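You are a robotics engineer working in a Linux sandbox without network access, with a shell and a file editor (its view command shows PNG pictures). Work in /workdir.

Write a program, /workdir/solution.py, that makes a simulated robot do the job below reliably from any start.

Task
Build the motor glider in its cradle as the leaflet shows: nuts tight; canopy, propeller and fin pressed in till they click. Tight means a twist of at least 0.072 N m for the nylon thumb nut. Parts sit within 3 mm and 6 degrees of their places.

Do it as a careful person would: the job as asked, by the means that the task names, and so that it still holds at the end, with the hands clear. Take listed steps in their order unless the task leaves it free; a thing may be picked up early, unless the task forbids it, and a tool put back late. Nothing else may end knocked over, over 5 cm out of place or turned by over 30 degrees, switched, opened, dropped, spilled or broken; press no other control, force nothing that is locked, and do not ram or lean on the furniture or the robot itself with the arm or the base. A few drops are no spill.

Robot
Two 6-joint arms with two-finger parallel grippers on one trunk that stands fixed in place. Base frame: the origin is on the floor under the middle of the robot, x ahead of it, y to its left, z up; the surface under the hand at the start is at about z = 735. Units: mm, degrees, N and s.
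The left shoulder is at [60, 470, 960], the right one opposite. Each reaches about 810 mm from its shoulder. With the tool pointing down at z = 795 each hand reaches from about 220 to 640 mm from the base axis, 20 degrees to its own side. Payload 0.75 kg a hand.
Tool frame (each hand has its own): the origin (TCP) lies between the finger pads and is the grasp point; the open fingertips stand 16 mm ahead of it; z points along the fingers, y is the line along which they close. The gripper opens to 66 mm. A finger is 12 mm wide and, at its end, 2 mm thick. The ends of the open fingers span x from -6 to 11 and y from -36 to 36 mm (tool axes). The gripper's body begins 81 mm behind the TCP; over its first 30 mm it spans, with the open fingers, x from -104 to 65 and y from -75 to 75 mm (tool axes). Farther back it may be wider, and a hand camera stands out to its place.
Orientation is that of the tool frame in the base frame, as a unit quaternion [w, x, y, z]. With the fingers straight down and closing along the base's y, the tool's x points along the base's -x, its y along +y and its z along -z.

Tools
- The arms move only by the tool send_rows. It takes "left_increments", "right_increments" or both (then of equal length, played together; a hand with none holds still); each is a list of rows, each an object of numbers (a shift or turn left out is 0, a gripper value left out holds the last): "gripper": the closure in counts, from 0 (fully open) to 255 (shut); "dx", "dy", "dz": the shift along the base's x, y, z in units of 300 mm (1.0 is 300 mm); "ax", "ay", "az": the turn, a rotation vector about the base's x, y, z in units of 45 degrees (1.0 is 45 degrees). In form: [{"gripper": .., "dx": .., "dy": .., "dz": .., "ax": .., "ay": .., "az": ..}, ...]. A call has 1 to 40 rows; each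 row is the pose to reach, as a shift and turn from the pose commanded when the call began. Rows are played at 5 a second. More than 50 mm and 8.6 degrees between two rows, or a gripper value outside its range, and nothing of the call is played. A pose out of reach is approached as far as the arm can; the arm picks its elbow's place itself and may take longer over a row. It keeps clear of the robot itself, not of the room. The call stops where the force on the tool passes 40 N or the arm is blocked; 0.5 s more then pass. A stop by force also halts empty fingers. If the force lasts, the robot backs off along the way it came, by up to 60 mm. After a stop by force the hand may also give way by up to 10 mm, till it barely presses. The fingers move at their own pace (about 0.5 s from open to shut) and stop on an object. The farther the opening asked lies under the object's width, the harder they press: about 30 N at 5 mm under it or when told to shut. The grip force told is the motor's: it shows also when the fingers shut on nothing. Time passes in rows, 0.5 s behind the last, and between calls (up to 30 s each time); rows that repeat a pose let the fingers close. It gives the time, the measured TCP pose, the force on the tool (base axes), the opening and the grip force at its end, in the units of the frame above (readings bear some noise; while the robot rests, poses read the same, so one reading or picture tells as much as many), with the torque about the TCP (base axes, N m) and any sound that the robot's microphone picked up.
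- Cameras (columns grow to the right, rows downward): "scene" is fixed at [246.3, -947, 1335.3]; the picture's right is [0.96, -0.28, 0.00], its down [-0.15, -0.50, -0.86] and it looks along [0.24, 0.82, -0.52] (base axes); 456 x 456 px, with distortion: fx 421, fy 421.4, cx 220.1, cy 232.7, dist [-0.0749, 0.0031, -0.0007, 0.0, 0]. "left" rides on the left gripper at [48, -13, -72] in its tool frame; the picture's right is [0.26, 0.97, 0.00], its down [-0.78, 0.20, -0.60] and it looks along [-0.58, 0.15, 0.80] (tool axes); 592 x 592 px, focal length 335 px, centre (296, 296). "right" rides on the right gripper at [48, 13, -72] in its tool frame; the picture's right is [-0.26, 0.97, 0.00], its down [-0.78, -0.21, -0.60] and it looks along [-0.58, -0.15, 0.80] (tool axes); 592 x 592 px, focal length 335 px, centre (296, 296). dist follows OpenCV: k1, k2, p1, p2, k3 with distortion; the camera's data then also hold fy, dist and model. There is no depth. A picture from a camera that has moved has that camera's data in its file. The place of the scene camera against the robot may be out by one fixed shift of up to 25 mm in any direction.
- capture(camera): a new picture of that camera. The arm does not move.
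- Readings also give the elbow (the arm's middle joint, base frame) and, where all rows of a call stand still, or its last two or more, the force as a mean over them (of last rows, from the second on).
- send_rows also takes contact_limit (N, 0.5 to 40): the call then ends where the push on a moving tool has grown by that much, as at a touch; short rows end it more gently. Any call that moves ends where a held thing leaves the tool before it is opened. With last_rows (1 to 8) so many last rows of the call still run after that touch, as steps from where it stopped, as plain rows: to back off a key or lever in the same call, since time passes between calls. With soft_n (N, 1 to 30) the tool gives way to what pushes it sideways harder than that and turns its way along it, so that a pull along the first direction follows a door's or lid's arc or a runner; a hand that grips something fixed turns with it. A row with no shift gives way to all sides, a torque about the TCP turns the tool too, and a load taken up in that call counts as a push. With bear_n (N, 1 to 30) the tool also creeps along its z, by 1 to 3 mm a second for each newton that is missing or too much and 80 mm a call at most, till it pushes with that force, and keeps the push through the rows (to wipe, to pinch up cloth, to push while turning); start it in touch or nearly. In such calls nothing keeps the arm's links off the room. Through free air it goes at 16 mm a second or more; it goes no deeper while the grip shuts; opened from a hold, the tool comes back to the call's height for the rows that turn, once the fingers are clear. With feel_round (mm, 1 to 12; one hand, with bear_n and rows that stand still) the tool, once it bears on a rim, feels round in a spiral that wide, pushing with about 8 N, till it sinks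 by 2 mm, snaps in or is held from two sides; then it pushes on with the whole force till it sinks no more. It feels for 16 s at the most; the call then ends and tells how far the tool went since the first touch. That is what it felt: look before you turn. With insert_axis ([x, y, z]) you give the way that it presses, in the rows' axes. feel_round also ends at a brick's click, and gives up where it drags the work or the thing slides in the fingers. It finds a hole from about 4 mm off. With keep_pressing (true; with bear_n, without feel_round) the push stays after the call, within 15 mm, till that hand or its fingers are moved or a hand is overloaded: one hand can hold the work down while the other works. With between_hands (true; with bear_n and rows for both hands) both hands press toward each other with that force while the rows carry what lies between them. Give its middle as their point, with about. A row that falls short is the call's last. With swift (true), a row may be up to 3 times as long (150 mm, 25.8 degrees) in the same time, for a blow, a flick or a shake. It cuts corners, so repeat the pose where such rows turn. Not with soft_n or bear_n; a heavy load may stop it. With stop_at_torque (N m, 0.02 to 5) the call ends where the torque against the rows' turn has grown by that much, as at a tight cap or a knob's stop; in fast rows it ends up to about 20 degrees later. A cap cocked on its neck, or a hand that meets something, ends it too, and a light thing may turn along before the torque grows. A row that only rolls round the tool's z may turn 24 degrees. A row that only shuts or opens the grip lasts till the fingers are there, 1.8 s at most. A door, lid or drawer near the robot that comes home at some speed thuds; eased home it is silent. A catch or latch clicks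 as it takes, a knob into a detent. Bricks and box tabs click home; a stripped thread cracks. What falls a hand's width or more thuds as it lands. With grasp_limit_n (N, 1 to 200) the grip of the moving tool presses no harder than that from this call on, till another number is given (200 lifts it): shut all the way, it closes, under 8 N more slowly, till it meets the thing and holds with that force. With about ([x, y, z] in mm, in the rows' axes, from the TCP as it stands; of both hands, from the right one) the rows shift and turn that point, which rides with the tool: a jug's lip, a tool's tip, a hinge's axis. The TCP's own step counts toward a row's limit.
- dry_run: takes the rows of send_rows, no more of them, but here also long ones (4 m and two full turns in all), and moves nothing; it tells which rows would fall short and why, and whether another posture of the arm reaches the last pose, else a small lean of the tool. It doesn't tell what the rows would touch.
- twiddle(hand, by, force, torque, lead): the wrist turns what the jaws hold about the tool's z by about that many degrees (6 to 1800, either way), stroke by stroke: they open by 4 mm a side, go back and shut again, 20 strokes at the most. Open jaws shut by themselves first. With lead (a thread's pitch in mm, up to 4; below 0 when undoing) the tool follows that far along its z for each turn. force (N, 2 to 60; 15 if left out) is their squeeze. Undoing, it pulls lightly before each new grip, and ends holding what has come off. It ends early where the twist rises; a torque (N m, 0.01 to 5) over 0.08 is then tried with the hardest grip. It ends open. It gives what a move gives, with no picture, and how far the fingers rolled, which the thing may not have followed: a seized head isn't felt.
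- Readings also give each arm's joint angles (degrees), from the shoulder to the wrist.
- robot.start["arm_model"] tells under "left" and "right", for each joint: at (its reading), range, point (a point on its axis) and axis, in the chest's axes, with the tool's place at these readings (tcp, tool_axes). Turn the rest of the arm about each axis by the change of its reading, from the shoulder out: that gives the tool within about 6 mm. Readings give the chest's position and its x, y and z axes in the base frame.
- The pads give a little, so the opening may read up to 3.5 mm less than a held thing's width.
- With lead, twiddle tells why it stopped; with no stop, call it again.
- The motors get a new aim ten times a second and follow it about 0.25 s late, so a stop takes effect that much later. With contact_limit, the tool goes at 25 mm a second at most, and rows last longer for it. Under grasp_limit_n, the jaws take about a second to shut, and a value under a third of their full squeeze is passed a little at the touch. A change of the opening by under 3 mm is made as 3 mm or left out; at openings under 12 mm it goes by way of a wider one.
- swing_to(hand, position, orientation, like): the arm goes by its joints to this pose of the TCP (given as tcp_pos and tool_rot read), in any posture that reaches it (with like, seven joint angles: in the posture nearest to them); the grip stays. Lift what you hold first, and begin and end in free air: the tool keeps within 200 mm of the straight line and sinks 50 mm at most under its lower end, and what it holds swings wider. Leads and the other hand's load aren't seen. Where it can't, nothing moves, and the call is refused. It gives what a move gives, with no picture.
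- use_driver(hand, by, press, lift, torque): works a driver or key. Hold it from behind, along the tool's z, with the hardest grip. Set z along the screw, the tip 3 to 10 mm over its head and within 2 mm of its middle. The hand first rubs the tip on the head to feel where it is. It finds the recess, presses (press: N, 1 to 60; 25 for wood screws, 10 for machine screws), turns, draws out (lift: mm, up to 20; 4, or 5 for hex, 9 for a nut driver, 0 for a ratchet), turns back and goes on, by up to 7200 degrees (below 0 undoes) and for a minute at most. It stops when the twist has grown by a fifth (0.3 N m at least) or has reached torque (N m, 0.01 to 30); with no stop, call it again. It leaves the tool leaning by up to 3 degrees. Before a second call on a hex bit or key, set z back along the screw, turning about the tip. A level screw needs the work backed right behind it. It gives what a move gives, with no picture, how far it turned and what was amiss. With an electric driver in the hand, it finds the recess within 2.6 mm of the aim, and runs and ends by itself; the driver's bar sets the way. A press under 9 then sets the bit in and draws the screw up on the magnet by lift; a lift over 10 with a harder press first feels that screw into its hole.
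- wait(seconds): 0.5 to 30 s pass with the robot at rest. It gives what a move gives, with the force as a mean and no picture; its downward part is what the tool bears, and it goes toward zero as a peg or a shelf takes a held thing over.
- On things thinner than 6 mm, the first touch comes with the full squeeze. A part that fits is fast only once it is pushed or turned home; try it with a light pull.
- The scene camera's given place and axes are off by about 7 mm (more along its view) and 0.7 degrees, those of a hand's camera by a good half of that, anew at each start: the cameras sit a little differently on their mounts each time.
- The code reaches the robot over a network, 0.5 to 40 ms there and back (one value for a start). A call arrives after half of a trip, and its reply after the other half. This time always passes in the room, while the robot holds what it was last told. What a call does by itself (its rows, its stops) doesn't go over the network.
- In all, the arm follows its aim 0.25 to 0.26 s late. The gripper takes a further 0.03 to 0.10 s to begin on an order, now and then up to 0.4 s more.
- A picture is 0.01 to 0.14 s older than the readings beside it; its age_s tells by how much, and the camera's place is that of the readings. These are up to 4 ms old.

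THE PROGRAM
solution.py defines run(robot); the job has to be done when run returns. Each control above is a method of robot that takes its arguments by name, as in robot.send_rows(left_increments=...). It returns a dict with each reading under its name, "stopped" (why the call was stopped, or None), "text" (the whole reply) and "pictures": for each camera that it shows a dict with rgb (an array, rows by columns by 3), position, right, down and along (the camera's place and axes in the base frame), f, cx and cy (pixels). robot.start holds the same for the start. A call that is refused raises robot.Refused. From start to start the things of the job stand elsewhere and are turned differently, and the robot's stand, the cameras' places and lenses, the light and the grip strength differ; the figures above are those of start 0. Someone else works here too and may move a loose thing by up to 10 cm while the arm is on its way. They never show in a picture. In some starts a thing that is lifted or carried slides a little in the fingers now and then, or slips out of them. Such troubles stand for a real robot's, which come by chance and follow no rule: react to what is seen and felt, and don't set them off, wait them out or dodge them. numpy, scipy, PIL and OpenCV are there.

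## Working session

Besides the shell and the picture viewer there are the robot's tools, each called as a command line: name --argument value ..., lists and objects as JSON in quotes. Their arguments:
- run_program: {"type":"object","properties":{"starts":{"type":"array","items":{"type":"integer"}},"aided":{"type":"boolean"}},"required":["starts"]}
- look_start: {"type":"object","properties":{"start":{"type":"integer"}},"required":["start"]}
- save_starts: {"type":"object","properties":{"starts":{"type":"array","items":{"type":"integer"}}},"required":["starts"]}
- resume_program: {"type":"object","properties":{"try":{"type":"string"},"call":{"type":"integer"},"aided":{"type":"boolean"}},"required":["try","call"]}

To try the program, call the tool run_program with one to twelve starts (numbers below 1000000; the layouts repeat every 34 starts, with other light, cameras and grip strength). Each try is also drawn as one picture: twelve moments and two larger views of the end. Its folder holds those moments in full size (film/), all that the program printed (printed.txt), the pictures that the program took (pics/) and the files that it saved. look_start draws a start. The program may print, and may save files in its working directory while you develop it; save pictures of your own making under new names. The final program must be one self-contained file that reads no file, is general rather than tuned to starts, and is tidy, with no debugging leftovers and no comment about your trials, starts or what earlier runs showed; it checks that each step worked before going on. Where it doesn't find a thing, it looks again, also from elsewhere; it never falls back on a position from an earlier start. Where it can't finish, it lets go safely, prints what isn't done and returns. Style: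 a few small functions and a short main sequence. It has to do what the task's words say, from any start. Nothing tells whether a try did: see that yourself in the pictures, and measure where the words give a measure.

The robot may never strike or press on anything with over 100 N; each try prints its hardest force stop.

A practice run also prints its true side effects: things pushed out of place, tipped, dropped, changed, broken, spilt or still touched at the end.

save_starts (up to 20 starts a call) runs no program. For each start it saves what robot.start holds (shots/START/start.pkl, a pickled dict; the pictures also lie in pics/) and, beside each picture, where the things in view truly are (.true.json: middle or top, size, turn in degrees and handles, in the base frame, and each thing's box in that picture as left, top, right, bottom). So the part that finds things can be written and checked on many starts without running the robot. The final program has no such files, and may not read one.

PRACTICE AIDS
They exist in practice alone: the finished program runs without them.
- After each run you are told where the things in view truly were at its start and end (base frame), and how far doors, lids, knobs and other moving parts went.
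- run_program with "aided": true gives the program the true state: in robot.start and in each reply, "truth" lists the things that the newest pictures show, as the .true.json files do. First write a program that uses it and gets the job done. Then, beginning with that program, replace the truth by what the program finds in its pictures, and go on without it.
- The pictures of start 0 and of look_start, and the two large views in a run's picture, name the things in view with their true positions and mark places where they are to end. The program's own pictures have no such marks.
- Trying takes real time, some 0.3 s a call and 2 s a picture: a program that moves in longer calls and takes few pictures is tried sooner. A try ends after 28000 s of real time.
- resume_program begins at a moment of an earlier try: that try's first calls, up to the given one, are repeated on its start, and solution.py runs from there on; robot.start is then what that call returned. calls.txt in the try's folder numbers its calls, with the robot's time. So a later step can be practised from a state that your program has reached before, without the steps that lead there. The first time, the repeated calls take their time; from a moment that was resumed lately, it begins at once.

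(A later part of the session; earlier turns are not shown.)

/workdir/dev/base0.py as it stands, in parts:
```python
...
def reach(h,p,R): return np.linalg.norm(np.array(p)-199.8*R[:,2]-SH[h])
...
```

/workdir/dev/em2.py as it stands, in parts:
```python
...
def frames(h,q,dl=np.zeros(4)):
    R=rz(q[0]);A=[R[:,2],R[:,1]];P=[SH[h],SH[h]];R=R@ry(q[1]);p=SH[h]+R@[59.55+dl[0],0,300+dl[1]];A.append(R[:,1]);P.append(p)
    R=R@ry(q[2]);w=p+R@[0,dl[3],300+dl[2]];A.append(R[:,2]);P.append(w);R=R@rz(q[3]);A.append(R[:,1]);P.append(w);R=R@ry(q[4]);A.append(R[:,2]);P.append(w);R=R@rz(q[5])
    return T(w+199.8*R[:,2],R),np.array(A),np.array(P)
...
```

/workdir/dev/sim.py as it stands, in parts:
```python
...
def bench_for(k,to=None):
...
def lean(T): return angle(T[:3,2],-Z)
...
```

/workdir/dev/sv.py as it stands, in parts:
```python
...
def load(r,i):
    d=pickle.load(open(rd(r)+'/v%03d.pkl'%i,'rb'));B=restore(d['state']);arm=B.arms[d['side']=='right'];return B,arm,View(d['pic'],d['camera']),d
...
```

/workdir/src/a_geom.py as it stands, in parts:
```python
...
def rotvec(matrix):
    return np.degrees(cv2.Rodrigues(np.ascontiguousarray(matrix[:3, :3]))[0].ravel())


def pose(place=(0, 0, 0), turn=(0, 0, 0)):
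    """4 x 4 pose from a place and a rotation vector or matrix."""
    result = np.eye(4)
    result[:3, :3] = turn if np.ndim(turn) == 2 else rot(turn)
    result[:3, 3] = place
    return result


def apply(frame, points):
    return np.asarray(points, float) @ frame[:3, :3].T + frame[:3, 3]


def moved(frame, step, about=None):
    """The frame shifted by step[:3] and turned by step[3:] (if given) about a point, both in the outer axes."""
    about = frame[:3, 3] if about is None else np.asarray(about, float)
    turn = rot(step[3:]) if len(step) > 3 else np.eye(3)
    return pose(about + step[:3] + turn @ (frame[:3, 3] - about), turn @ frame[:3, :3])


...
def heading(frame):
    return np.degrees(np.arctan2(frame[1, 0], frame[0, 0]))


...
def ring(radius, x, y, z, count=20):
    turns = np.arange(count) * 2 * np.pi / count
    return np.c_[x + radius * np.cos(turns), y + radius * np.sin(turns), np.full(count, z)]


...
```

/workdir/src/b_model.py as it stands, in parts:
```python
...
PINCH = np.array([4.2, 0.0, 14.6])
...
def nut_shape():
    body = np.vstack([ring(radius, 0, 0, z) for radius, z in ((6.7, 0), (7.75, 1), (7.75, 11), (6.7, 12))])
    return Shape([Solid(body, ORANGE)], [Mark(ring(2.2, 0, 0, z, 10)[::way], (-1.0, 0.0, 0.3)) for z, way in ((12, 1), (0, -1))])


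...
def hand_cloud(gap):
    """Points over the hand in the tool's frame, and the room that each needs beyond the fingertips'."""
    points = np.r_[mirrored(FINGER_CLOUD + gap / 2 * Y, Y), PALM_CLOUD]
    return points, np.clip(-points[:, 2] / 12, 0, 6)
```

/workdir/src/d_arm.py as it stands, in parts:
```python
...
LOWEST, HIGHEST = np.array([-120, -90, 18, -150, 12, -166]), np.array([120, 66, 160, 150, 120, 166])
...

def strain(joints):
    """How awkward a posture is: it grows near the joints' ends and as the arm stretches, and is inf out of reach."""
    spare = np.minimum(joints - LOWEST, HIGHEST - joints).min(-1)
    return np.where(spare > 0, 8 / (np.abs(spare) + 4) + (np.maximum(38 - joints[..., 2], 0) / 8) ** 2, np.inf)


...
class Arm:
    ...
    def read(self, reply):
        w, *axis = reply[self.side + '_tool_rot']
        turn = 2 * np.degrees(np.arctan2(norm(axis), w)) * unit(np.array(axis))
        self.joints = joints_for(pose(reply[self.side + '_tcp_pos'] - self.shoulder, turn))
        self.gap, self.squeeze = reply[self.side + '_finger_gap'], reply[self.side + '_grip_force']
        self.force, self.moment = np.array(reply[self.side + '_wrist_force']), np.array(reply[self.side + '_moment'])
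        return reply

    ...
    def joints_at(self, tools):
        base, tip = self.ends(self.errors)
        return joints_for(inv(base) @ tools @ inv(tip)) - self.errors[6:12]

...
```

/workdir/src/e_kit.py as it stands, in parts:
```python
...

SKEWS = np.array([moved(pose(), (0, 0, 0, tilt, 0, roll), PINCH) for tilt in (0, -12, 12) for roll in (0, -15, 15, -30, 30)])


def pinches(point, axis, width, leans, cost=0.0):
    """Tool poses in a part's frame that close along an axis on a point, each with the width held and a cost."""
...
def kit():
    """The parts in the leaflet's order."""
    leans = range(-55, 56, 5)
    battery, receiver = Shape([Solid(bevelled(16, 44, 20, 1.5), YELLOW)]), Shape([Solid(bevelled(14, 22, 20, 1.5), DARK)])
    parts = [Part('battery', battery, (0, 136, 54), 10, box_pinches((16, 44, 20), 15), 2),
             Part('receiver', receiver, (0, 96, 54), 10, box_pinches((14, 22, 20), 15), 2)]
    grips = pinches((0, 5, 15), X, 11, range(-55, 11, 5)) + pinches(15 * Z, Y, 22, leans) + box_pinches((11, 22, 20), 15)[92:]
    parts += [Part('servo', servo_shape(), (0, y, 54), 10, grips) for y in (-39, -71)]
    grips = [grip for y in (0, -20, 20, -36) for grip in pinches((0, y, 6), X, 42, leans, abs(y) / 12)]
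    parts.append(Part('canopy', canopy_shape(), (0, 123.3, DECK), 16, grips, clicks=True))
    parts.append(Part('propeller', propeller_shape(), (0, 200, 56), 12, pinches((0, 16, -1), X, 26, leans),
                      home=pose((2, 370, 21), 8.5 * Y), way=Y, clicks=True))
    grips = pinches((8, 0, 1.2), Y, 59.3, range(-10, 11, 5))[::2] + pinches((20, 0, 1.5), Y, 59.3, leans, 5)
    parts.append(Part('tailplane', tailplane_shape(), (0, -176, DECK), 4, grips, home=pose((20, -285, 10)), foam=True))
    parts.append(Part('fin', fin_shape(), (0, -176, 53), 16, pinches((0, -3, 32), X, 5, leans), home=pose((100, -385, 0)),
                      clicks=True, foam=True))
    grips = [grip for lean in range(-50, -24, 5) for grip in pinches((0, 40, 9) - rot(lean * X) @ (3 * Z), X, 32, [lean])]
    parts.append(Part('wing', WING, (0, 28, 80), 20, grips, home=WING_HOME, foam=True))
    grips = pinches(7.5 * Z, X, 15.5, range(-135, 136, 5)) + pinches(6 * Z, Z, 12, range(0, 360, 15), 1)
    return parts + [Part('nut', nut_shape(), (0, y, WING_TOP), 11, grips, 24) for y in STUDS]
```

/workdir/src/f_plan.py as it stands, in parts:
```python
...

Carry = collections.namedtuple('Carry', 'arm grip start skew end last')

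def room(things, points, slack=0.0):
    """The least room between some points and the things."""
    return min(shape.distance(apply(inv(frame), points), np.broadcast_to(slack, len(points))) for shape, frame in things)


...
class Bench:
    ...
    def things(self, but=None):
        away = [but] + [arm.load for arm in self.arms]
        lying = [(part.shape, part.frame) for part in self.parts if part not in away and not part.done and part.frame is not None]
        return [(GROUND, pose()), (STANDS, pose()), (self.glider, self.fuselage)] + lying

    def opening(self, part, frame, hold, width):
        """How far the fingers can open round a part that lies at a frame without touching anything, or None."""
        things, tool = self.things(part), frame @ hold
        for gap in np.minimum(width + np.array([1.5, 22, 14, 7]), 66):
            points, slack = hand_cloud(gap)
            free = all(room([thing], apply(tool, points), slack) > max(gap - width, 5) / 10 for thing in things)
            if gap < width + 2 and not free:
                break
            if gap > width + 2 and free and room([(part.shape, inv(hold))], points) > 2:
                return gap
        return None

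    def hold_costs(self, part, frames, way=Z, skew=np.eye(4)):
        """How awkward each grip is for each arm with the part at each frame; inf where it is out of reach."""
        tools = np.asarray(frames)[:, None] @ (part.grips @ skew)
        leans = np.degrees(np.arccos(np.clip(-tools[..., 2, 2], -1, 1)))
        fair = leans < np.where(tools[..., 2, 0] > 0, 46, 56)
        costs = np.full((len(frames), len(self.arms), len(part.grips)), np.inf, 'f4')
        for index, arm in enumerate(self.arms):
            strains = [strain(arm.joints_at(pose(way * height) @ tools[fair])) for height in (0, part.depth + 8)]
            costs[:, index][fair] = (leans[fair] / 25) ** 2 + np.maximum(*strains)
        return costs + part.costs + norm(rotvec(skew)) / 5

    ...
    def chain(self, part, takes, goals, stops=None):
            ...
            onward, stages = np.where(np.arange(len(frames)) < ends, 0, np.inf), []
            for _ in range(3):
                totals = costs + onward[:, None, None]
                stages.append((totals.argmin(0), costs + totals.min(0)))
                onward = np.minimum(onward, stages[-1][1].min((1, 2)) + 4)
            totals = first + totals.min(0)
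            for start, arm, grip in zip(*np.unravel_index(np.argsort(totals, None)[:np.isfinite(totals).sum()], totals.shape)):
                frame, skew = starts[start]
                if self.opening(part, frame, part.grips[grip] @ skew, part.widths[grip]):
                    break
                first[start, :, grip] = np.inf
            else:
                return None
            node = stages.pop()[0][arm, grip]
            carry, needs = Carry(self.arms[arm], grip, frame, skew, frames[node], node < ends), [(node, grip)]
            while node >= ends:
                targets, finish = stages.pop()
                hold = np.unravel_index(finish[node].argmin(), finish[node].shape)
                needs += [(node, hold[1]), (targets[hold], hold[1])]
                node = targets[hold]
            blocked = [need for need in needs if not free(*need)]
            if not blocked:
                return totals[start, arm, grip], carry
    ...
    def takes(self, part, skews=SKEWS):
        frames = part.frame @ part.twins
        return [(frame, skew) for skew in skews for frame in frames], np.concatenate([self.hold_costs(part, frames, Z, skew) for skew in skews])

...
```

```bash
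cd /workdir; cat dev/harness.py dev/x9.py dev/sim.py dev/sv.py dev/lg dev/dv.py solution.py
```

```text
import sys,os,pickle,time,re
sys.path[:0]=['/workdir/src','/workdir/dev']
import numpy as np
np.set_printoptions(precision=2,suppress=True,linewidth=200)
import a_geom,d_arm,f_plan
from a_geom import *
S=dict(n=0,t=0,truth={},views=0,bench=None,tag='')
def fmt(a): return '%.2f'%a if isinstance(a,(float,np.floating)) else re.sub(r'\s+',' ',str(a))
def say(*a):
    if a[0]=='CP': return checkpoint(a[1])
    with open('log.txt','a') as f: f.write('%d %.0fs v%d '%(S['n'],S['t'],S['views']-1)+' '.join(map(fmt,a))+'\n')
a_geom.HOOKS[:]=[say]
class Logged:
    def __init__(s,r): s.r=r;s.start=r.start;s.Refused=r.Refused;s.keep(r.start)
    def keep(s,r):
        for t in r.get('truth') or []: S['truth'][t['name']]=[u for u in r['truth'] if u['name']==t['name']]
    def __getattr__(s,name):
        def call(**k):
            r=getattr(s.r,name)(**k);S['n']+=1;S['t']=r.get('time',S['t']);s.keep(r)
            extra={a:b for a,b in r.items() if not a.startswith(('left','right','chest','time','text','stopped','pictures','truth','stops so','taken'))}
            if r.get('stopped') or extra: say('!!',r.get('stopped') or '',extra)
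            if name!='capture':
                with open('calls.pkl','ab') as f: pickle.dump((S['n'],name,k,{a:b for a,b in r.items() if a not in('pictures','truth')}),f)
            return r
        return call
if not hasattr(d_arm.Arm,'look0'):
    d_arm.Arm.look0=d_arm.Arm.look
if not hasattr(d_arm.Arm,'calibrate0'): d_arm.Arm.calibrate0=d_arm.Arm.calibrate
def calibrate(self,camera,doubt):
    new=between(self.camera_at(self.errors),camera);self.calibrate0(camera,doubt);say('look',self.side[0],'new',new,'res',between(self.camera_at(self.errors),camera))
d_arm.Arm.calibrate=calibrate
def look(self,picture=None):
    picture=picture or self.capture();v=self.look0(picture);B=S['bench']
    if not self.located: say('look',self.side[0],'no grid')
    dump(B,'v%03d.pkl'%S['views'],dict(pic=picture,camera=v.camera,side=self.side,truth=dict(S['truth'])));S['views']+=1
    return v
d_arm.Arm.look=look
def state(B):
    return dict(fuselage=B.fuselage,parts=[{k:v for k,v in p.__dict__.items() if k in('frame','done','sure','seat')} for p in B.parts],
      arms=[{k:(B.parts.index(v) if k=='load' and v is not None else v) for k,v in a.__dict__.items() if k!='robot'} for a in B.arms],extra={k:v for k,v in B.__dict__.items() if k not in('arms','parts','fuselage','robot','glider')})
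def dump(B,name,more={}):
    pickle.dump(dict(state=state(B),n=S['n'],**more),open(name,'wb'))
def restore(st,robot=None):
    B=f_plan.Bench.__new__(f_plan.Bench);B.parts=f_plan.kit();B.fuselage=st['fuselage'];B.arms=[];B.__dict__.update(st.get('extra',{}))
    for p,d in zip(B.parts,st['parts']): p.__dict__.update({k:v for k,v in d.items() if k!='seat' or 'seat2' in st.get('extra',{})})
    for d in st['arms']:
        a=d_arm.Arm.__new__(d_arm.Arm);a.aim=None;a.__dict__.update(d);a.robot=robot
        if a.load is not None: a.load=B.parts[a.load]
        if len(a.errors)==18:
            a.errors=np.r_[a.errors,np.zeros(6)];P=np.zeros((24,24));P[:18,:18]=a.error_doubt*4;P[18:,18:]=d_arm.SCATTER;a.error_doubt=P;a.looked_from=a.joints;a.ready=a.located=True
        B.arms.append(a)
    B.robot=robot;B.glider=f_plan.assembled([p for p in B.parts if p.done])
    return B
def checkpoint(name): say('CHECKPOINT',name,S['n']);dump(S['bench'],'cp_%s.pkl'%name)
def begin(robot,resume=None,n=None):
    R=Logged(robot)
    if resume:
        d=pickle.load(open(resume,'rb'));B=restore(d['state'],R);S['n']=n or d['n']
        for a in B.arms:
            if a.side+'_tcp_pos' in robot.start: a.read(robot.start)
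    else: B=f_plan.Bench(R)
    B.seat2=1;S['bench']=B;return R,B
def board():
    t=S['truth']['blue project board'][0];return pose((*t['centre'][:2],747),(0,0,(t['yaw']+180)%180-90))
def from_truth(B,only=None):
    b=inv(board())
    for name in('battery','receiver','servo','canopy','nut'):
        P=[p for p in B.parts if p.name==name and not p.done and (only is None or p is only)];T=[t for n,l in S['truth'].items() if name in n for t in l if t['centre'][2]<790]
        for p,t in zip(P,T): p.frame=b@pose((*t['centre'][:2],t['foot_top_z'][0]),(0,0,t['yaw']+90))
def truth(name):
    b=inv(board());return [(apply(b,t['centre']),t['yaw']+90+heading(b),t['tilt'],np.array(t['foot_top_z'])-747) for n,l in S['truth'].items() if name in n for t in l]
def start_no(): return int(os.getcwd().split('start')[-1])
from harness import *
import i_main
from i_main import *
def search(B,parts):
    B.robot.capture(camera='scene');from_truth(B)
i_main.search=search
def wake(B):
    for arm in B.arms:
        p=B.robot.start['pictures'][arm.side];arm.find_fingers(p);arm.look(p)
    for arm in B.arms: find_bearings(B,arm,3)
def tell(B):
    B.robot.capture(camera='scene');say('TRUTH',[(n.split()[-1][:4],np.round(t[0]).astype(int).tolist(),int(t[1]),t[2]) for n in('fuselage','batt','rece','servo','canopy','prop','tailpl','fin','wing','nut') for t in truth(n)])
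def run(robot):
    k=start_no();R,B=begin(robot)
    try:
        wake(B);from_truth(B);home=np.mean([a.board[0,3] for a in B.arms]);checkpoint('seen')
        slide_board(B,HANDY,-1);checkpoint('pulled');search(B,[]);say(S['truth']['blue project board'][0])
        for i in PLAN[k]:
            install(B,B.parts[i]);tell(B)
        slide_board(B,home,1);tell(B)
    except Trouble as t: say('TROUBLE',t);print('TROUBLE',t)
PLAN={12:(8,9),11:(6,7),3:(4,5),7:(6,7),27:(4,5),6:(6,7)}
from dv import *
from h_job import *
class R: pass
def truth_of(k):
    TT={}
    for f in glob.glob(f'/workdir/shots/{k}/pics/*.true.json'):
        for t in json.load(open(f))['things']: TT[t['name'],tuple(t['centre'])]=t
    TT=list(TT.values())
    b=np.array([np.array(t['centre'][:2])-o for t in TT for n,o in (('fuselage',(15,-4)),('wing',(-115,0)),('fin',(100,-388))) if n in t['name']][0])
    return TT,b
def frame_of(t,b,part,k=0):
    rest=part.rests[0]
    if t['tilt']>60 and part.name!='propeller':
        rest=part.rests[3+k%2] if part.name=='receiver' and t['foot_top_z'][1]-t['foot_top_z'][0]>20 else part.rests[1+k%2]
    z=-12 if t['foot_top_z'][0]<740 and not 5<t['tilt']<60 else 0
    return pose((t['centre'][0]-b[0],t['centre'][1]-b[1],z),(0,0,t['yaw']+90))@rest
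def bench_for(k,to=None):
    r=R();r.start=pickle.load(open(f'/workdir/shots/{k}/start.pkl','rb'));B=Bench(r);TT,b=truth_of(k);pull=0 if to is None else max(b[0]-to,0)
    for a in B.arms: a.errors[:2]=520-b[0]+pull,-b[1]
    for t in TT:
        for p in B.parts:
            if p.frame is None and p.name in t['name']:
                p.frame=frame_of(t,b,p,k)
                if apply(p.frame,p.shape.points)[:,2].min()<-5: p.frame[0,3]+=pull
                break
    return B,b
def lean(T): return angle(T[:3,2],-Z)
if __name__=='__main__':
  for k in map(int,sys.argv[2:]) if sys.argv[2:] else range(34):
    B,b=bench_for(k,int(sys.argv[1]));out=[]
    early=[p for p in B.parts[-2:] if p.frame is not None and not B.stays_in_reach(p)]
    for p in early+[p for p in B.parts if p not in early]:
        if p.frame is None: out.append(p.name[:3]+':?');B.set_done(p,True);continue
        s='';t=time.time()
        for i in range(4):
            try: arm,g,a,K,e,last=B.plan(p)
            except Trouble: s+='FAIL(%d,%d)'%tuple(p.frame[:2,3]);break
            s+='%s%s%d%s/%d'%(arm.side[0].upper(),'xyz'[np.abs(p.grips[g,:3,1]).argmax()],lean(a@p.grips[g]@K),'~%d'%norm(rotvec(K)) if norm(rotvec(K))>1 else '',lean(e@p.grips[g]));p.frame=e
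            el=arm.joints_at(a@p.grips[g]@K)[2]
            if el<28: s+='[e%d]'%el
            if last: break
        B.set_done(p,True)
        if p.home is None or '~' in s or 'F' in s: out.append(p.name[:2]+'*'*(p in early)+':'+s+('(%.0fs)'%(time.time()-t) if time.time()-t>3 else ''))
    print(k,b.astype(int),' '.join(out),flush=True)
"""sv.py run v1 v2 ...: draws logged views with the model edges (state of the next view's dump if it exists)"""
from dv import *
from harness import restore
from h_job import *
def rd(r): return sorted(glob.glob(f'/workdir/runs/{r}*'))[0]
def load(r,i):
    d=pickle.load(open(rd(r)+'/v%03d.pkl'%i,'rb'));B=restore(d['state']);arm=B.arms[d['side']=='right'];return B,arm,View(d['pic'],d['camera']),d
if __name__=='__main__':
    ims=[];A=sys.argv[2:];size=int(A.pop(0)[1:]) if A[0][0]=='s' else 592
    for a in A:
        i,*f=a.split(':');B,arm,v,d=load(sys.argv[1],int(i));items=[(FUSELAGE,FUSELAGE_HOME if 'h' in f else B.fuselage),arm.hand]+[(p.shape,arm.tool@arm.hold if p is arm.load else p.frame) for p in B.parts if p.frame is not None]
        box=None
        for z in f:
            if z.isdigit(): w=int(z);c=v.project(apply(arm.tool,PINCH+(0,0,8)));x0,y0=np.clip(c-w/2,0,592-w).astype(int);box=(x0,y0,w,w)
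        ims.append(lab(draw(v,[] if 'n' in f else items,box=box or (0,0,592,592),size=size,gam=.8),a))
    n=min(len(ims),max(1,1500//size));ims+=[0*ims[0]]*(-len(ims)%n)
    cv2.imwrite('/workdir/pics/m.png',np.vstack([np.hstack(ims[i:i+n]) for i in range(0,len(ims),n)]))
#!/bin/bash
# usage: lg RUNPREFIX_start [from-line] ; prints the log without look lines
d=$(ls -d /workdir/runs/$1* | head -1); grep -v ' look . new' $d/log.txt | grep -v -E ' (spare|mount|fingers) ' | cut -d' ' -f1,3- | sed 's/array//g; s/np.float64//g' | tail -n ${2:-200} | cut -c1-${W:-150}
import sys;sys.path[:0]=['/workdir/src','/workdir/dev']
import pickle,glob,time,json
from c_view import *
from mont import mont
np.set_printoptions(precision=2,suppress=True,linewidth=170)
def lab(im,t,y=16):
    im=np.ascontiguousarray(im);cv2.putText(im,t,(3,y),0,0.5,(0,255,0),1);return im
def sd(*a): return np.diag(np.array(a,float)**2)
def draw(v,items,others=(),sc=2,gam=0.7,box=None,size=None,pad=25,reach=3):
    S=[]
    for sh,fr in items:
        p,t,ti=v.samples(sh,fr,[o for o in list(others)+list(items) if o[0] is not sh])
        if len(p)==0: continue
        px,o=v.across(apply(fr,p),t@fr[:3,:3].T);S.append((px,o,v.edges(px,o,ti,reach)))
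    if box is None:
        if size and S:
            a=np.vstack([s[0] for s in S]);c=(a.min(0)+a.max(0))/2;w=min(int((a.max(0)-a.min(0)).max()+2*pad),592);x0,y0=np.clip(c-w/2,0,592-w).astype(int);box=(x0,y0,w,w)
        else: box=(0,0,592,592)
    x0,y0,w,h=box
    if size: sc=size/w
    im=cv2.resize(v.rgb[y0:y0+h,x0:x0+w,::-1],(int(round(w*sc)),int(round(h*sc))),interpolation=cv2.INTER_CUBIC);im=(255*(np.clip(im,0,255)/255)**gam).astype('u1')
    f=lambda p:tuple(int(round(16*((a-b+.5)*sc-.5))) for a,b in zip(p,(x0,y0)))
    for px,o,e in S:
        for a,b,c in zip(px,o,e):
            cv2.circle(im,f(a),16,(0,0,255) if np.isnan(c) else (0,255,0) if abs(c)<1 else (0,255,255),-1,cv2.LINE_AA,4)
    return im
def calib(make,p0,obs,prior,reaches=(6,4,3,2,2),verbose=True):
    """make(p, ob)->Shape; obs: list of dict(v, key, others); poses: shared dict in each ob['poses'][key]=(frame, guess, spread)"""
    names=list(p0);p=np.array([p0[k] for k in names],float);pp=p.copy();pr=np.array([1/prior.get(k,prior['*'])**2 for k in names])
    P=obs[0]['poses'];keys=list(P);n=len(p)
    for reach in reaches:
        H=np.zeros((n+6*len(keys),)*2);b=np.zeros(len(H));allr=[];cache={}
        def shapes(ob):
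            k=ob.get('sk')
            if k not in cache: cache[k]=[make(dict(zip(names,p+d)),ob) for d in np.vstack([np.zeros(n),0.02*np.eye(n)])]
            return cache[k]
        for ob in obs:
            v=ob['v'];fr=P[ob['key']][0];sh=shapes(ob);pts,tan,ti=v.samples(sh[0],fr,ob.get('others',()))
            if 'sel' in ob: k=ob['sel'](pts);pts,tan,ti=pts[k],tan[k],ti[k]
            if len(pts)<6: continue
            W=apply(fr,pts);px,o=v.across(W,tan@fr[:3,:3].T);e=v.edges(px,o,ti,reach);ok=np.isfinite(e);r=-np.nan_to_num(e)
            loc=apply(inv(v.camera),W);pull=np.c_[o,-np.sum(o*loc[:,:2],1)/loc[:,2]]*v.focal/loc[:,2:]@v.camera[:3,:3].T
            J=np.zeros((len(r),len(H)));i=n+6*keys.index(ob['key']);J[:,i:i+6]=np.c_[pull,np.radians(np.cross(W-fr[:3,3],pull))]
            for j in range(n):
                E=np.vstack([it.ends for it in sh[j+1].solids+sh[j+1].marks if it.tint is not None]);d=E[:,1]-E[:,0]
                t=np.clip(np.einsum('ijk,jk->ij',pts[:,None]-E[:,0],d)/np.maximum((d*d).sum(1),1e-9),0,1);Q=E[:,0]+t[...,None]*d-pts[:,None]
                Q=Q[np.arange(len(pts)),norm(Q,axis=2).argmin(1)];Q[norm(Q,axis=1)>0.2]=0;J[:,j]=np.sum((Q@fr[:3,:3].T)*pull,1)/0.02
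            w=ok/(1+(r/max(reach/2,.7))**2)**2;H+=J.T@(J*w[:,None]);b+=J.T@(w*r);allr.append(np.where(ok,r,np.nan))
        H[:n,:n]+=np.diag(pr);b[:n]+=pr*(p-pp)
        for i,k in enumerate(keys):
            s=slice(n+6*i,n+6*i+6);A=inv(P[k][2]);H[s,s]+=A;b[s]+=A@between(P[k][1],P[k][0])
        x=-np.linalg.solve(H,b);p+=x[:n]
        for i,k in enumerate(keys): P[k][0]=moved(P[k][0],x[n+6*i:n+6*i+6])
        allr=np.concatenate(allr)
    if verbose:
        print('n',len(allr),'found %.2f good %.2f mad %.2f'%(np.isfinite(allr).mean(),np.mean(np.abs(allr)<1),np.nanmedian(np.abs(allr))))
        print(' '.join('%s=%.2f(%.2f)'%(k,a,s) for k,a,s in zip(names,p,np.sqrt(np.diag(inv(H))))))
    return dict(zip(names,p))

def hand(gap):
    tip=[(-.8,0,15),(-.8,1.6,15),(9.2,0,14.3),(9.2,1.6,14.3),(-19.1,5,-36.9),(-19.1,25.2,-36.9),(20,5,-39.6),(20,25.2,-39.6)]
    base=np.vstack([corners((-26,24),(5,26),(-40,-55)),corners((-21,18),(5,26),(-33,)),corners((-22,19),(6,26),(-80,))])
    return Shape([Solid((np.array(p)+(0,gap/2,0))*(1,s,1),t) for s in(-1,1) for p,t in((tip,DARK),(base,None))])
def views006():
    import ld,kin
    L,S=ld.load('006');Cs=pickle.load(open('/workdir/dev/C006.pkl','rb'));V={}
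    off={'right':pose((4.06,6.4,2.24),(-.41,.23,-.26)),'left':pose((1.15,.81,2.61),(.06,.11,.68))};H=hand(66)
    for i,C in Cs.items():
        h=S[i]['h'];v=View(S[i]['pic'],C);v.hand=(H,C@inv(inv(kin.tcp(S[i]['r'],h))@kin.campose(S[i]['pic']))@off[h]);V[i]=v
    return V
import sys;sys.path[:0]=['/workdir/src','/workdir/dev'];sys.dont_write_bytecode=True
from x7 import run
```

View /workdir/start0/pics/000_scene.png

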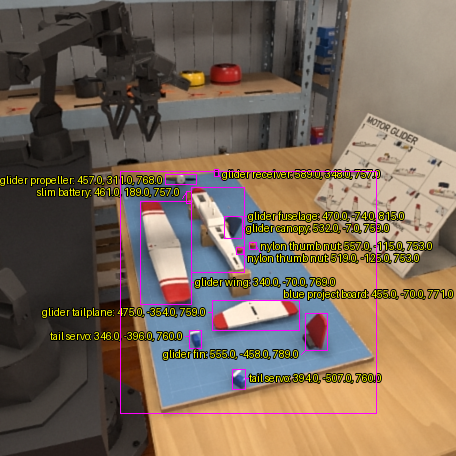

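```bash
cd /workdir; ls shots/0 shots/0/pics; python - <<'E'
import json
d=json.load(open('shots/0/pics/000_scene.true.json'))
for t in d['things']: print(t)
E
ls runs | tail -20
```

```text
shots/0:
pics
start.pkl

shots/0/pics:
000_left.json
000_left.png
000_left.true.json
000_right.json
000_right.png
000_right.true.json
000_scene.json
000_scene.png
000_scene.true.json
{'name': 'slim battery', 'centre': [461.0, 189.0, 757.0], 'size': [44.0, 16.0, 20.0], 'yaw': 68.0, 'tilt': 0, 'foot_top_z': [747.0, 767.0], 'box': [186, 191, 191, 203]}
{'name': 'glider receiver', 'centre': [589.0, 348.0, 757.0], 'size': [22.0, 14.0, 20.0], 'yaw': 80.0, 'tilt': 0, 'foot_top_z': [747.0, 767.0], 'box': [214, 169, 218, 176]}
{'name': 'tail servo', 'centre': [394.0, -507.0, 760.0], 'size': [22.0, 18.0, 26.0], 'yaw': 123.0, 'tilt': 0, 'foot_top_z': [747.0, 773.0], 'box': [232, 369, 245, 389]}
{'name': 'tail servo', 'centre': [346.0, -396.0, 760.0], 'size': [22.0, 18.0, 26.0], 'yaw': 98.0, 'tilt': 0, 'foot_top_z': [747.0, 773.0], 'box': [189, 330, 201, 348]}
{'name': 'glider wing', 'centre': [340.0, -70.0, 769.0], 'size': [78.0, 462.0, 20.0], 'yaw': 0.0, 'tilt': 0, 'foot_top_z': [759.0, 779.0], 'box': [140, 201, 191, 304]}
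{'name': 'glider tailplane', 'centre': [475.0, -354.0, 759.0], 'size': [59.0, 172.0, 5.0], 'yaw': -90.0, 'tilt': 0, 'foot_top_z': [757.0, 762.0], 'box': [212, 300, 299, 330]}
{'name': 'glider canopy', 'centre': [532.0, -7.0, 759.0], 'size': [92.0, 44.0, 25.0], 'yaw': -123.0, 'tilt': 0, 'foot_top_z': [747.0, 772.0], 'box': [224, 216, 242, 238]}
{'name': 'nylon thumb nut', 'centre': [519.0, -125.0, 753.0], 'size': [16.0, 16.0, 12.0], 'yaw': 34.0, 'tilt': 0, 'foot_top_z': [747.0, 759.0], 'box': [236, 247, 243, 254]}
{'name': 'nylon thumb nut', 'centre': [557.0, -115.0, 753.0], 'size': [16.0, 16.0, 12.0], 'yaw': -164.0, 'tilt': 0, 'foot_top_z': [747.0, 759.0], 'box': [249, 242, 256, 249]}
{'name': 'glider fin', 'centre': [555.0, -458.0, 789.0], 'size': [66.0, 5.0, 84.0], 'yaw': -90.0, 'tilt': 0, 'foot_top_z': [747.0, 831.0], 'box': [305, 313, 327, 350]}
{'name': 'glider propeller', 'centre': [457.0, 311.0, 768.0], 'size': [108.0, 26.0, 45.0], 'yaw': -180.0, 'tilt': 90, 'foot_top_z': [747.0, 789.0], 'box': [165, 174, 196, 184]}
{'name': 'glider fuselage', 'centre': [470.0, -74.0, 815.0], 'size': [407.0, 44.0, 64.0], 'yaw': -90.0, 'tilt': 0, 'foot_top_z': [783.0, 847.0], 'box': [191, 187, 244, 272]}
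{'name': 'blue project board', 'centre': [455.0, -70.0, 771.0], 'size': [900.0, 390.0, 72.0], 'yaw': -90.0, 'tilt': 0, 'foot_top_z': [735.0, 807.0], 'box': [120, 171, 376, 413]}
033_start12
034_start12
035_start12
036_start0
036_start1
036_start11
036_start2
036_start25
036_start7
037_start11
037_start12
037_start3
038_start11
038_start12
038_start27
038_start3
038_start6
038_start7
039_start6
040_start6
```

```bash
cd /workdir; cp -r src src_bak3; python - <<'E'
import re
def sub(f,a,b,n=1):
    s=open('src/'+f).read(); assert a in s,(f,a); open('src/'+f,'w').write(s.replace(a,b))
sub('f_plan.py',"if gap > width + 2 and free and room([(part.shape, inv(hold))], points) > 2:","if gap > width + 2 and free and (part.foam or room([(part.shape, inv(hold))], points) > 2):")
E
cat > dev/why.py <<'E'
from sim import *
k,name=int(sys.argv[1]),sys.argv[2]
B,b=bench_for(k,int(sys.argv[3]) if sys.argv[3:] else 455)
for p in B.parts:
  if p.name==name and p.frame is not None:
    print(p.name,p.frame[:3,3],heading(p.frame),p.frame[2,:3])
    starts,c=B.takes(p);idx=np.argwhere(np.isfinite(c));print('finite',len(idx))
    res=[]
    for s,a,g in idx[::max(1,len(idx)//1500)]:
        fr,K=starts[s];T=fr@p.grips[g]@K
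        pts,sl=hand_cloud(min(p.widths[g]+7,66));rs=[room([t],apply(T,pts),sl) for t in B.things(p)];own=room([(p.shape,inv(p.grips[g]@K))],pts)
        res.append((min(rs),own,c[s,a,g],a,g,lean(T),rotvec(K),int(np.argmin(rs)),B.opening(p,fr,p.grips[g]@K,p.widths[g])))
    res.sort(key=lambda r:-min(r[0],r[1]-1))
    for r in res[:6]: print('room %.1f own %.1f cost %.1f arm %d g %d lean %d'%r[:6],*r[6:])
E
cd dev; for a in "0 canopy" "20 canopy" "23 canopy" "18 nut" "28 nut" "31 nut" "22 receiver"; do echo == $a; python why.py $a; done
```

```text
== 0 canopy
canopy [77. 63.  0.] -33.0 [0. 0. 1.]
finite 606
room -10.3 own -0.9 cost 10.3 arm 1 g 77 lean 25 [-12.   0.  30.] 2 None
room -12.4 own -1.0 cost 11.3 arm 1 g 167 lean 21 [-12.   0.  30.] 2 None
room -13.2 own 1.4 cost 6.7 arm 1 g 35 lean 33 [-12.   0.  15.] 2 None
room -13.2 own -2.6 cost 8.2 arm 1 g 35 lean 29 [ 0.  0. 30.] 2 None
room -13.2 own -2.7 cost 8.0 arm 1 g 33 lean 25 [ 0.  0. 30.] 2 None
room -13.5 own -2.5 cost 9.2 arm 1 g 77 lean 19 [ 0.  0. 30.] 2 None
== 20 canopy
canopy [87. 91.  0.] -165.00000000000003 [0. 0. 1.]
finite 635
room -5.5 own 0.4 cost 12.4 arm 0 g 171 lean 30 [ 12.   0. -30.] 0 None
room -6.2 own 0.8 cost 12.4 arm 0 g 173 lean 34 [ 12.   0. -30.] 2 None
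room -6.3 own -0.0 cost 12.3 arm 0 g 168 lean 25 [-12.   0. -30.] 2 None
room -6.3 own -0.9 cost 11.9 arm 0 g 81 lean 34 [ 12.   0. -30.] 2 None
room -7.7 own 1.5 cost 12.8 arm 0 g 175 lean 39 [ 12.   0. -30.] 2 None
room -7.8 own -2.7 cost 9.0 arm 0 g 33 lean 25 [  0.   0. -30.] 2 None
== 23 canopy
canopy [ 88. 103.   0.] -164.00000000000003 [0. 0. 1.]
finite 702
room -4.3 own -0.3 cost 12.2 arm 0 g 169 lean 25 [ 12.   0. -30.] 0 None
room -5.5 own -0.7 cost 11.6 arm 0 g 79 lean 30 [ 12.   0. -30.] 0 None
room -5.7 own -2.6 cost 10.7 arm 0 g 127 lean 29 [  0.   0. -30.] 2 None
room -5.8 own 0.4 cost 11.9 arm 0 g 171 lean 30 [ 12.   0. -30.] 1 None
room -6.0 own -0.9 cost 11.2 arm 0 g 81 lean 34 [ 12.   0. -30.] 0 None
room -6.1 own -0.5 cost 11.6 arm 0 g 83 lean 39 [ 12.   0. -30.] 2 None
== 18 nut
nut [176.52 466.98  -4.35] -4.999999999999951 [-0.99  0.16 -0.  ]
finite 4480
room 2.8 own 3.6 cost 3.1 arm 0 g 19 lean 12 [-12.   0.   0.] 0 37.5
room 2.7 own 3.6 cost 3.0 arm 0 g 19 lean 5 [12.  0.  0.] 0 37.5
room 2.7 own 3.6 cost 3.4 arm 0 g 19 lean 21 [12.  0.  0.] 0 29.5
room 2.7 own 3.6 cost 3.0 arm 0 g 90 lean 6 [12.  0.  0.] 0 37.5
room 3.2 own 3.5 cost 3.1 arm 0 g 92 lean 12 [-12.   0.   0.] 0 37.5
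room 2.5 own 3.5 cost 4.1 arm 0 g 92 lean 5 [-12.   0.   0.] 0 29.5
nut [ 93. 183.   0.] -148.00000000000003 [0. 0. 1.]
finite 5200
room 3.6 own 3.6 cost 7.9 arm 0 g 57 lean 4 [  0.   0. -30.] 1 37.5
room 6.9 own 3.6 cost 7.6 arm 0 g 57 lean 4 [  0.   0. -30.] 0 37.5
room 3.6 own 3.6 cost 7.9 arm 0 g 52 lean 4 [  0.   0. -30.] 1 37.5
room 3.9 own 3.6 cost 7.6 arm 0 g 57 lean 4 [ 0.  0. 30.] 1 22.5
room 2.8 own 3.6 cost 8.0 arm 0 g 52 lean 4 [ 0.  0. 30.] 1 22.5
room 5.5 own 3.5 cost 7.1 arm 0 g 56 lean 4 [  0.   0. -30.] 1 37.5
== 28 nut
nut [76. -9.  0.] -167.00000000000003 [0. 0. 1.]
finite 3794
room 2.0 own 3.4 cost 10.1 arm 1 g 41 lean 33 [-12.   0.  30.] 2 22.5
room 2.0 own 3.4 cost 10.1 arm 1 g 68 lean 33 [-12.   0.  30.] 2 22.5
room 0.7 own 3.0 cost 6.1 arm 1 g 50 lean 16 [-12.   0.  15.] 1 None
room 0.7 own 3.0 cost 6.1 arm 1 g 59 lean 16 [-12.   0.  15.] 1 None
room -0.5 own 3.5 cost 7.1 arm 1 g 68 lean 35 [ 12.   0. -15.] 2 None
room -1.1 own 3.0 cost 8.1 arm 1 g 48 lean 21 [-12.   0.  30.] 1 None
nut [ 141.58 -475.99   -4.35] 176.00000000000006 [-0.99  0.16 -0.  ]
finite 6094
room 4.6 own 3.6 cost 3.9 arm 1 g 19 lean 12 [-12.   0.   0.] 0 37.5
room 5.2 own 3.6 cost 2.9 arm 1 g 91 lean 9 [-12.   0.   0.] 0 37.5
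room 5.9 own 3.6 cost 3.1 arm 1 g 91 lean 6 [-12.   0.   0.] 0 37.5
room 3.3 own 3.6 cost 3.3 arm 1 g 91 lean 17 [12.  0.  0.] 0 29.5
room 6.2 own 3.5 cost 2.8 arm 1 g 17 lean 5 [-12.   0.   0.] 0 37.5
room 6.2 own 3.5 cost 2.8 arm 1 g 92 lean 5 [-12.   0.   0.] 0 37.5
== 31 nut
nut [69. 92.  0.] 103.0 [0. 0. 1.]
finite 4992
room -0.7 own 3.1 cost 4.5 arm 0 g 56 lean 12 [12.  0.  0.] 1 None
room -0.7 own 3.1 cost 8.1 arm 0 g 55 lean 11 [ 12.   0. -30.] 1 None
room -1.1 own 3.1 cost 8.7 arm 0 g 59 lean 17 [ 12.   0. -30.] 2 None
room -1.6 own 3.1 cost 8.2 arm 0 g 55 lean 11 [12.  0. 30.] 2 None
room -1.9 own 3.0 cost 5.2 arm 0 g 55 lean 11 [ 12.   0. -15.] 2 None
room -1.9 own 3.0 cost 5.2 arm 0 g 54 lean 11 [ 12.   0. -15.] 2 None
== 22 receiver
receiver [312.02 417.3   -5.  ] 4.0 [-1.  0.  0.]
finite 6
room -6.6 own 0.3 cost 12.0 arm 0 g 158 lean 45 [  0.   0. -30.] 0 None
room -6.6 own 0.3 cost 12.0 arm 0 g 158 lean 45 [ 0.  0. 30.] 0 None
room -6.6 own 0.3 cost 12.0 arm 0 g 171 lean 45 [  0.   0. -30.] 0 None
room -6.6 own 0.3 cost 12.0 arm 0 g 171 lean 45 [ 0.  0. 30.] 0 None
room -10.0 own 1.7 cost 9.0 arm 0 g 158 lean 45 [  0.   0. -15.] 0 None
room -10.0 own 1.7 cost 9.0 arm 0 g 171 lean 45 [  0.   0. -15.] 0 None
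```

```bash
cd /workdir; python - <<'E'
def sub(f,a,b):
    s=open('src/'+f).read(); assert a in s,(f,a); open('src/'+f,'w').write(s.replace(a,b))
sub('e_kit.py','''SKEWS = np.array([moved(pose(), (0, 0, 0, tilt, 0, roll), PINCH) for tilt in (0, -12, 12) for roll in (0, -15, 15, -30, 30)])
''','''SKEWS = list(itertools.product((0, -15, 15, -30, 30), (0, -12, 12)))


def askew(tools, swing, tilt):
    """Tool poses swung about the upright and tilted sideways; a loose part lines up with the fingers as they shut."""
    result = pose(turn=swing * Z) @ tools @ moved(pose(), (0, 0, 0, tilt, 0, 0), PINCH)
    result[..., :3, 3] += (tools - result)[..., :3, :] @ np.r_[PINCH, 1]
    return result
''')
sub('e_kit.py',"for y in (0, -20, 20, -36)","for y in (0, -20, 20, -36, 36)")
sub('e_kit.py',"grips = pinches(7.5 * Z, X, 15.5,","grips = pinches(7.5 * Z, Y, 15.5,")
sub('b_model.py',"body = np.vstack([ring(radius, 0, 0, z) for radius, z in ((6.7, 0), (7.75, 1), (7.75, 11), (6.7, 12))])","body = np.vstack([ring(radius, 0, 0, z, 22)[:, [1, 0, 2]] for radius, z in ((6.7, 0), (7.75, 1), (7.75, 11), (6.7, 12))])")
sub('f_plan.py',"'arm grip start skew end last'","'arm grip start take end last'")
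sub('f_plan.py',"way=Z, skew=np.eye(4)):","way=Z, skew=(0, 0)):")
sub('f_plan.py',"tools = np.asarray(frames)[:, None] @ (part.grips @ skew)","tools = askew(np.asarray(frames)[:, None] @ part.grips, *skew)")
sub('f_plan.py',"return costs + part.costs + norm(rotvec(skew)) / 5","return costs + part.costs + norm(skew) / 3")
sub('f_plan.py',"""                if self.opening(part, frame, part.grips[grip] @ skew, part.widths[grip]):""","""                take = inv(frame) @ askew(frame @ part.grips[grip], *skew)
                if self.opening(part, frame, take, part.widths[grip]):""")
sub('f_plan.py',"grip, frame, skew, frames[node]","grip, frame, take, frames[node]")
sub('d_arm.py','''def strain(joints):
    """How awkward a posture is: it grows near the joints' ends and as the arm stretches, and is inf out of reach."""
    spare = np.minimum(joints - LOWEST, HIGHEST - joints).min(-1)
''','''def strain(joints, slack=0):
    """How awkward a posture is: it grows near the joints' ends and as the arm stretches, and is inf out of reach."""
    spare = np.minimum(joints - LOWEST, HIGHEST - joints).min(-1) + slack
''')
s=open('dev/sim.py').read()
s=s.replace("lean(a@p.grips[g]@K),'~%d'%norm(rotvec(K)) if norm(rotvec(K))>1 else ''","lean(a@K),'~%d'%norm(rotvec(inv(p.grips[g])@K)) if norm(rotvec(inv(p.grips[g])@K))>1 else ''").replace("arm.joints_at(a@p.grips[g]@K)","arm.joints_at(a@K)")
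open('dev/sim.py','w').write(s)
E
cd dev; (python sim.py 455 $(seq 0 16) > /tmp/a.txt &  python sim.py 455 $(seq 17 33) > /tmp/b.txt; wait); cat /tmp/a.txt /tmp/b.txt
```

```text
0 [455 -70] ba:Lx4/4 re:Lx9/9 se:Ry4/4 se:Ry4/4 ca:FAIL(77,63) nu:Ry29/29(7s) nu:Ry9/9
1 [505 -70] ba:Lx4/4 re:Lx25/25 se:Ry0/0 se:Ry0/0 ca:Lx4/4 nut:? nut:?
2 [505 -70] ba:Lx0/0 re:Lx9/9 se:Rx4/4 se:Rx29/29Ry0/0(4s) ca:Lx0/0 nu:Ly14/14 nu:Ry4/4
3 [555 -20] ba:Lx0/0 re:Lx4/4 se:Rx4/4 se:Rx11~11/0 ca:Lx14/14 nu:Ly9/9 nu:Ry14/14
4 [555 -20] nu*:Ly45/45 ba:Lx0/0 re:Lx0/0 se:Rx4/4 se:Rx12~11/4 ca:Lx0/0 nut:?
5 [555 -20] nu*:Ry9/9 ba:Lx0/0 re:Lx11~11/0 se:Ry4/4 se:Ry4/4 ca:Lx0/0 nu:Ly35/35(6s)
6 [455 -70] ba:Lx0/0 re:Lx12~31/4 se:Rx0/0 se:Ry4/4 ca:Lx4/4 nu:Ly14/14 nut:?
7 [505 -20] ba:Ly4/4 re:Lx0/0 se:Ry4/4 se:Rx4/4 ca:Lx0/0 nu:Ly9/9 nu:Ry19/19
8 [555  80] ba:Lx0/0 rec:? se:Ry29/29 se:Ry19/19 ca:Lx0/0 nu:Ly4/4 nu:Ry29/29
9 [555 -20] ba:Ly34~14/54 re:Lx4/4 se:Ry4/4 se:Rx4/4 ca:Lx0/0 nut:? nut:?
10 [555 -20] ba:Lx0/0 re:Lx4/4 se:Ry4/4 se:Rx4/4 ca:Lx9/9 nu:Ry19/19 nut:?
11 [555 -20] ba:Lx4/4 re:Lx4/4 se:Ry0/0 se:Ry0/0 ca:Lx4/4 nu:Ly9/9 nu:Ry9/9
12 [555 -20] ba:Lx0/0 re:Lx0/0 se:Ry4/4 se:Rx0/0 ca:Lx4/4 nu:Ly9/9 nut:?
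13 [555 -20] ba:Lx0/0 re:Lx4/4 se:Rx4/4 se:Ry0/0 ca:Lx0/0 nu:Ly9/9 nu:Ry24/25
14 [555 -20] nu*:Ly29/29 ba:Ly0/0 re:Lx4/4 se:Rx4/4 se:Ry0/0 ca:Lx14/14 nu:Ly14/14
15 [555 -20] ba:Lx0/0 re:Ly45~30/45Lx4/4 se:Ry4/4 se:Ry4/4 ca:Lx0/0 nut:? nut:?
16 [555 -20] nu*:Ry14/14 ba:Ly45/45 re:Lx0/0 se:Rx4/4 se:Rx0/0 ca:Lx4/4 nu:Ly9/9
17 [555 -20] ba:Lx4/4 re:Lx4/4 se:Ry4/4 se:Ry0/0 ca:Lx0/0 nu:Ly9/9 nu:Ry9/9
18 [505 -70] nu*:Ly20/25Ly45/45 nu*:Ly25/25 ba:Lx4/4 re:Lx9/9 se:Rx12~11/4 se:Ry36/45 ca:Lx4/4
19 [555 -20] ba:Lx0/0 re:Lx4/4 se:Ry4/4 se:Ry4/4 ca:Lx4/4 nu:Ly9/9 nu:Ry9/9
20 [455 -70] nu*:Ry41/50 ba:Lx0/0 re:Ly45/45Lx9/9 se:Ry29/29 se:Ry0/0 ca:FAIL(87,91) nu:Ly14/14
21 [555 -20] ba:Lx0/0 re:Lx4/4 se:Rx4/4 se:Rx4/4 ca:Lx0/0 nu:Ly4/4 nu:Ly14/14
22 [555  80] ba:Lx0/0 re:Ly46~10/45Ly45/45Lx0/0 se:Ry29/29 se:Ry14/14 ca:Lx0/0 nu:Ly9/9 nu:Ly4/4
23 [455 -70] ba:Lx4/4 re:Lx9/9 se:Rx0/0 se:Ry0/0 ca:FAIL(88,103) nu:Ly14/14 nu:Ry0/0
24 [555 -20] ba:Lx0/0 re:Lx9/9 se:Ry4/4 se:Ry4/4 ca:Lx0/0 nu:Ry20/19 nut:?
25 [555  30] ba:Ly45/45 re:Lx0/0 se:Ry14/14 se:Rx0/0 ca:Lx0/0 nu:Ly0/0 nu:Ry24/25
26 [555 -20] ba:Lx0/0 rec:? se:Rx4/4 se:Ry4/4 ca:Lx0/0 nu:Ly9/9 nut:?
27 [555  80] nu*:Ly4/4 nu*:Ry29/29 ba:Lx0/0 re:Lx0/0 se:Ry29/29 se:Ry19/19 ca:Lx0/0
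28 [555 -20] nu*:FAIL(76,-9)(9s) nu*:Ry1/16Ry45/45 ba:Lx0/0 re:Lx0/0 se:Ry0/0 se:Rx4/4 ca:Lx0/0
29 [505 -70] ba:Lx4/4 rec:? se:Ry0/0 se:Ry4/4 ca:Lx4/4 nu:Ly14/14 nut:?
30 [505 -20] ba:Lx0/0 re:Lx45/45 se:Ry0/0 se:Ry4/4 ca:Lx0/0 nu:Ly9/9 nut:?
31 [555 -20] nu*:FAIL(69,92)(12s) ba:Lx0/0 re:Lx4/4 se:Rx4/4 se:Ry0/0 ca:Lx0/0 nut:?
32 [555  80] nu*:FAIL(107,-21)(5s) ba:Lx0/0 re:Lx0/0 se:Ry29/29 se:Ry19/19 ca:Lx0/0 nut:?
33 [555 -20] ba:Lx0/0 rec:? se:Ry4/4 se:Ry0/0 ca:Lx0/0 nu:Ly9/9 nut:?
```

```bash
cd /workdir/dev; sed -i 's/T=fr@p.grips\[g\]@K/T=askew(fr@p.grips[g],*K)/; s/inv(p.grips\[g\]@K)/inv(T)@fr/; s/rotvec(K)/K/; s/p.grips\[g\]@K,p.widths/inv(fr)@T,p.widths/' why.py; python why.py 32 nut; (python sim.py 405 0 20 23 28 31 32 > /tmp/a.txt &  python sim.py 380 0 20 23 28 31 32 > /tmp/b.txt; wait); cat /tmp/a.txt /tmp/b.txt
```

```text
nut [107. -21.   0.] 129.0 [0. 0. 1.]
finite 2530
room 0.1 own 3.5 cost 2.3 arm 0 g 63 lean 19 (0, 0) 2 None
room 0.1 own 3.5 cost 7.3 arm 0 g 46 lean 19 (15, 0) 2 None
room 0.1 own 3.5 cost 12.3 arm 0 g 46 lean 19 (-30, 0) 2 None
room 0.1 own 3.5 cost 7.3 arm 0 g 63 lean 19 (-15, 0) 2 None
room 0.1 own 3.5 cost 12.3 arm 0 g 63 lean 19 (-30, 0) 2 None
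room 0.1 own 3.5 cost 12.3 arm 0 g 46 lean 19 (30, 0) 2 None
0 [455 -70] ba:Lx0/0 re:Lx4/4 se:Ry4/4 se:Ry4/4 ca:FAIL(77,63) nu:Ry9/9(5s) nu:Ry4/4
20 [455 -70] nu*:Ry41/50 ba:Lx0/0 re:Ly50/39Lx4/4 se:Ry29/29 se:Rx0/0 ca:Rx35/34Rx14/14 nu:Ly9/9
23 [455 -70] ba:Lx0/0 re:Lx4/4 se:Ry0/0 se:Rx4/4 ca:FAIL(88,103) nu:Ly9/9 nu:Ry0/0
28 [555 -20] nu*:Ry29/29 nu*:Ry37~14/54 ba:Lx0/0 re:Lx0/0 se:Ry0/0 se:Rx4/4 ca:Lx0/0
31 [555 -20] nu*:Ly0/0 ba:Lx0/0 re:Lx0/0 se:Rx4/4 se:Ry0/0 ca:Lx0/0 nut:?
32 [555  80] nu*:Ly9/9 ba:Lx4/4 re:Lx0/0 se:Ry19/19 se:Rx9/9 ca:Lx0/0 nut:?
0 [455 -70] ba:Lx0/0 re:Lx0/0 se:Ry4/4 se:Ry4/4 ca:Lx25~14/25 nu:Ry9/9(4s) nu:Ry4/4
20 [455 -70] nu*:Ry41/50 ba:Lx0/0 re:Ly50/39Lx4/4 se:Rx9/9 se:Rx0/0 ca:Rx14/14Rx14/14 nu:Ly4/4
23 [455 -70] ba:Lx0/0 re:Lx0/0 se:Rx0/0 se:Rx4/4 ca:Rx25/25Rx14/14 nu:Ly4/4 nu:Ry0/0
28 [555 -20] nu*:Ry19/19 nu*:Ry46/45 ba:Lx0/0 re:Lx0/0 se:Ry0/0 se:Rx4/4 ca:Lx0/0
31 [555 -20] nu*:Ly0/0 ba:Lx0/0 re:Lx0/0 se:Rx4/4 se:Rx4/4 ca:Lx0/0 nut:?
32 [555  80] nu*:Ly4/4 ba:Lx0/0 re:Lx0/0 se:Ry14/14 se:Rx4/4 ca:Lx0/0 nut:?
```

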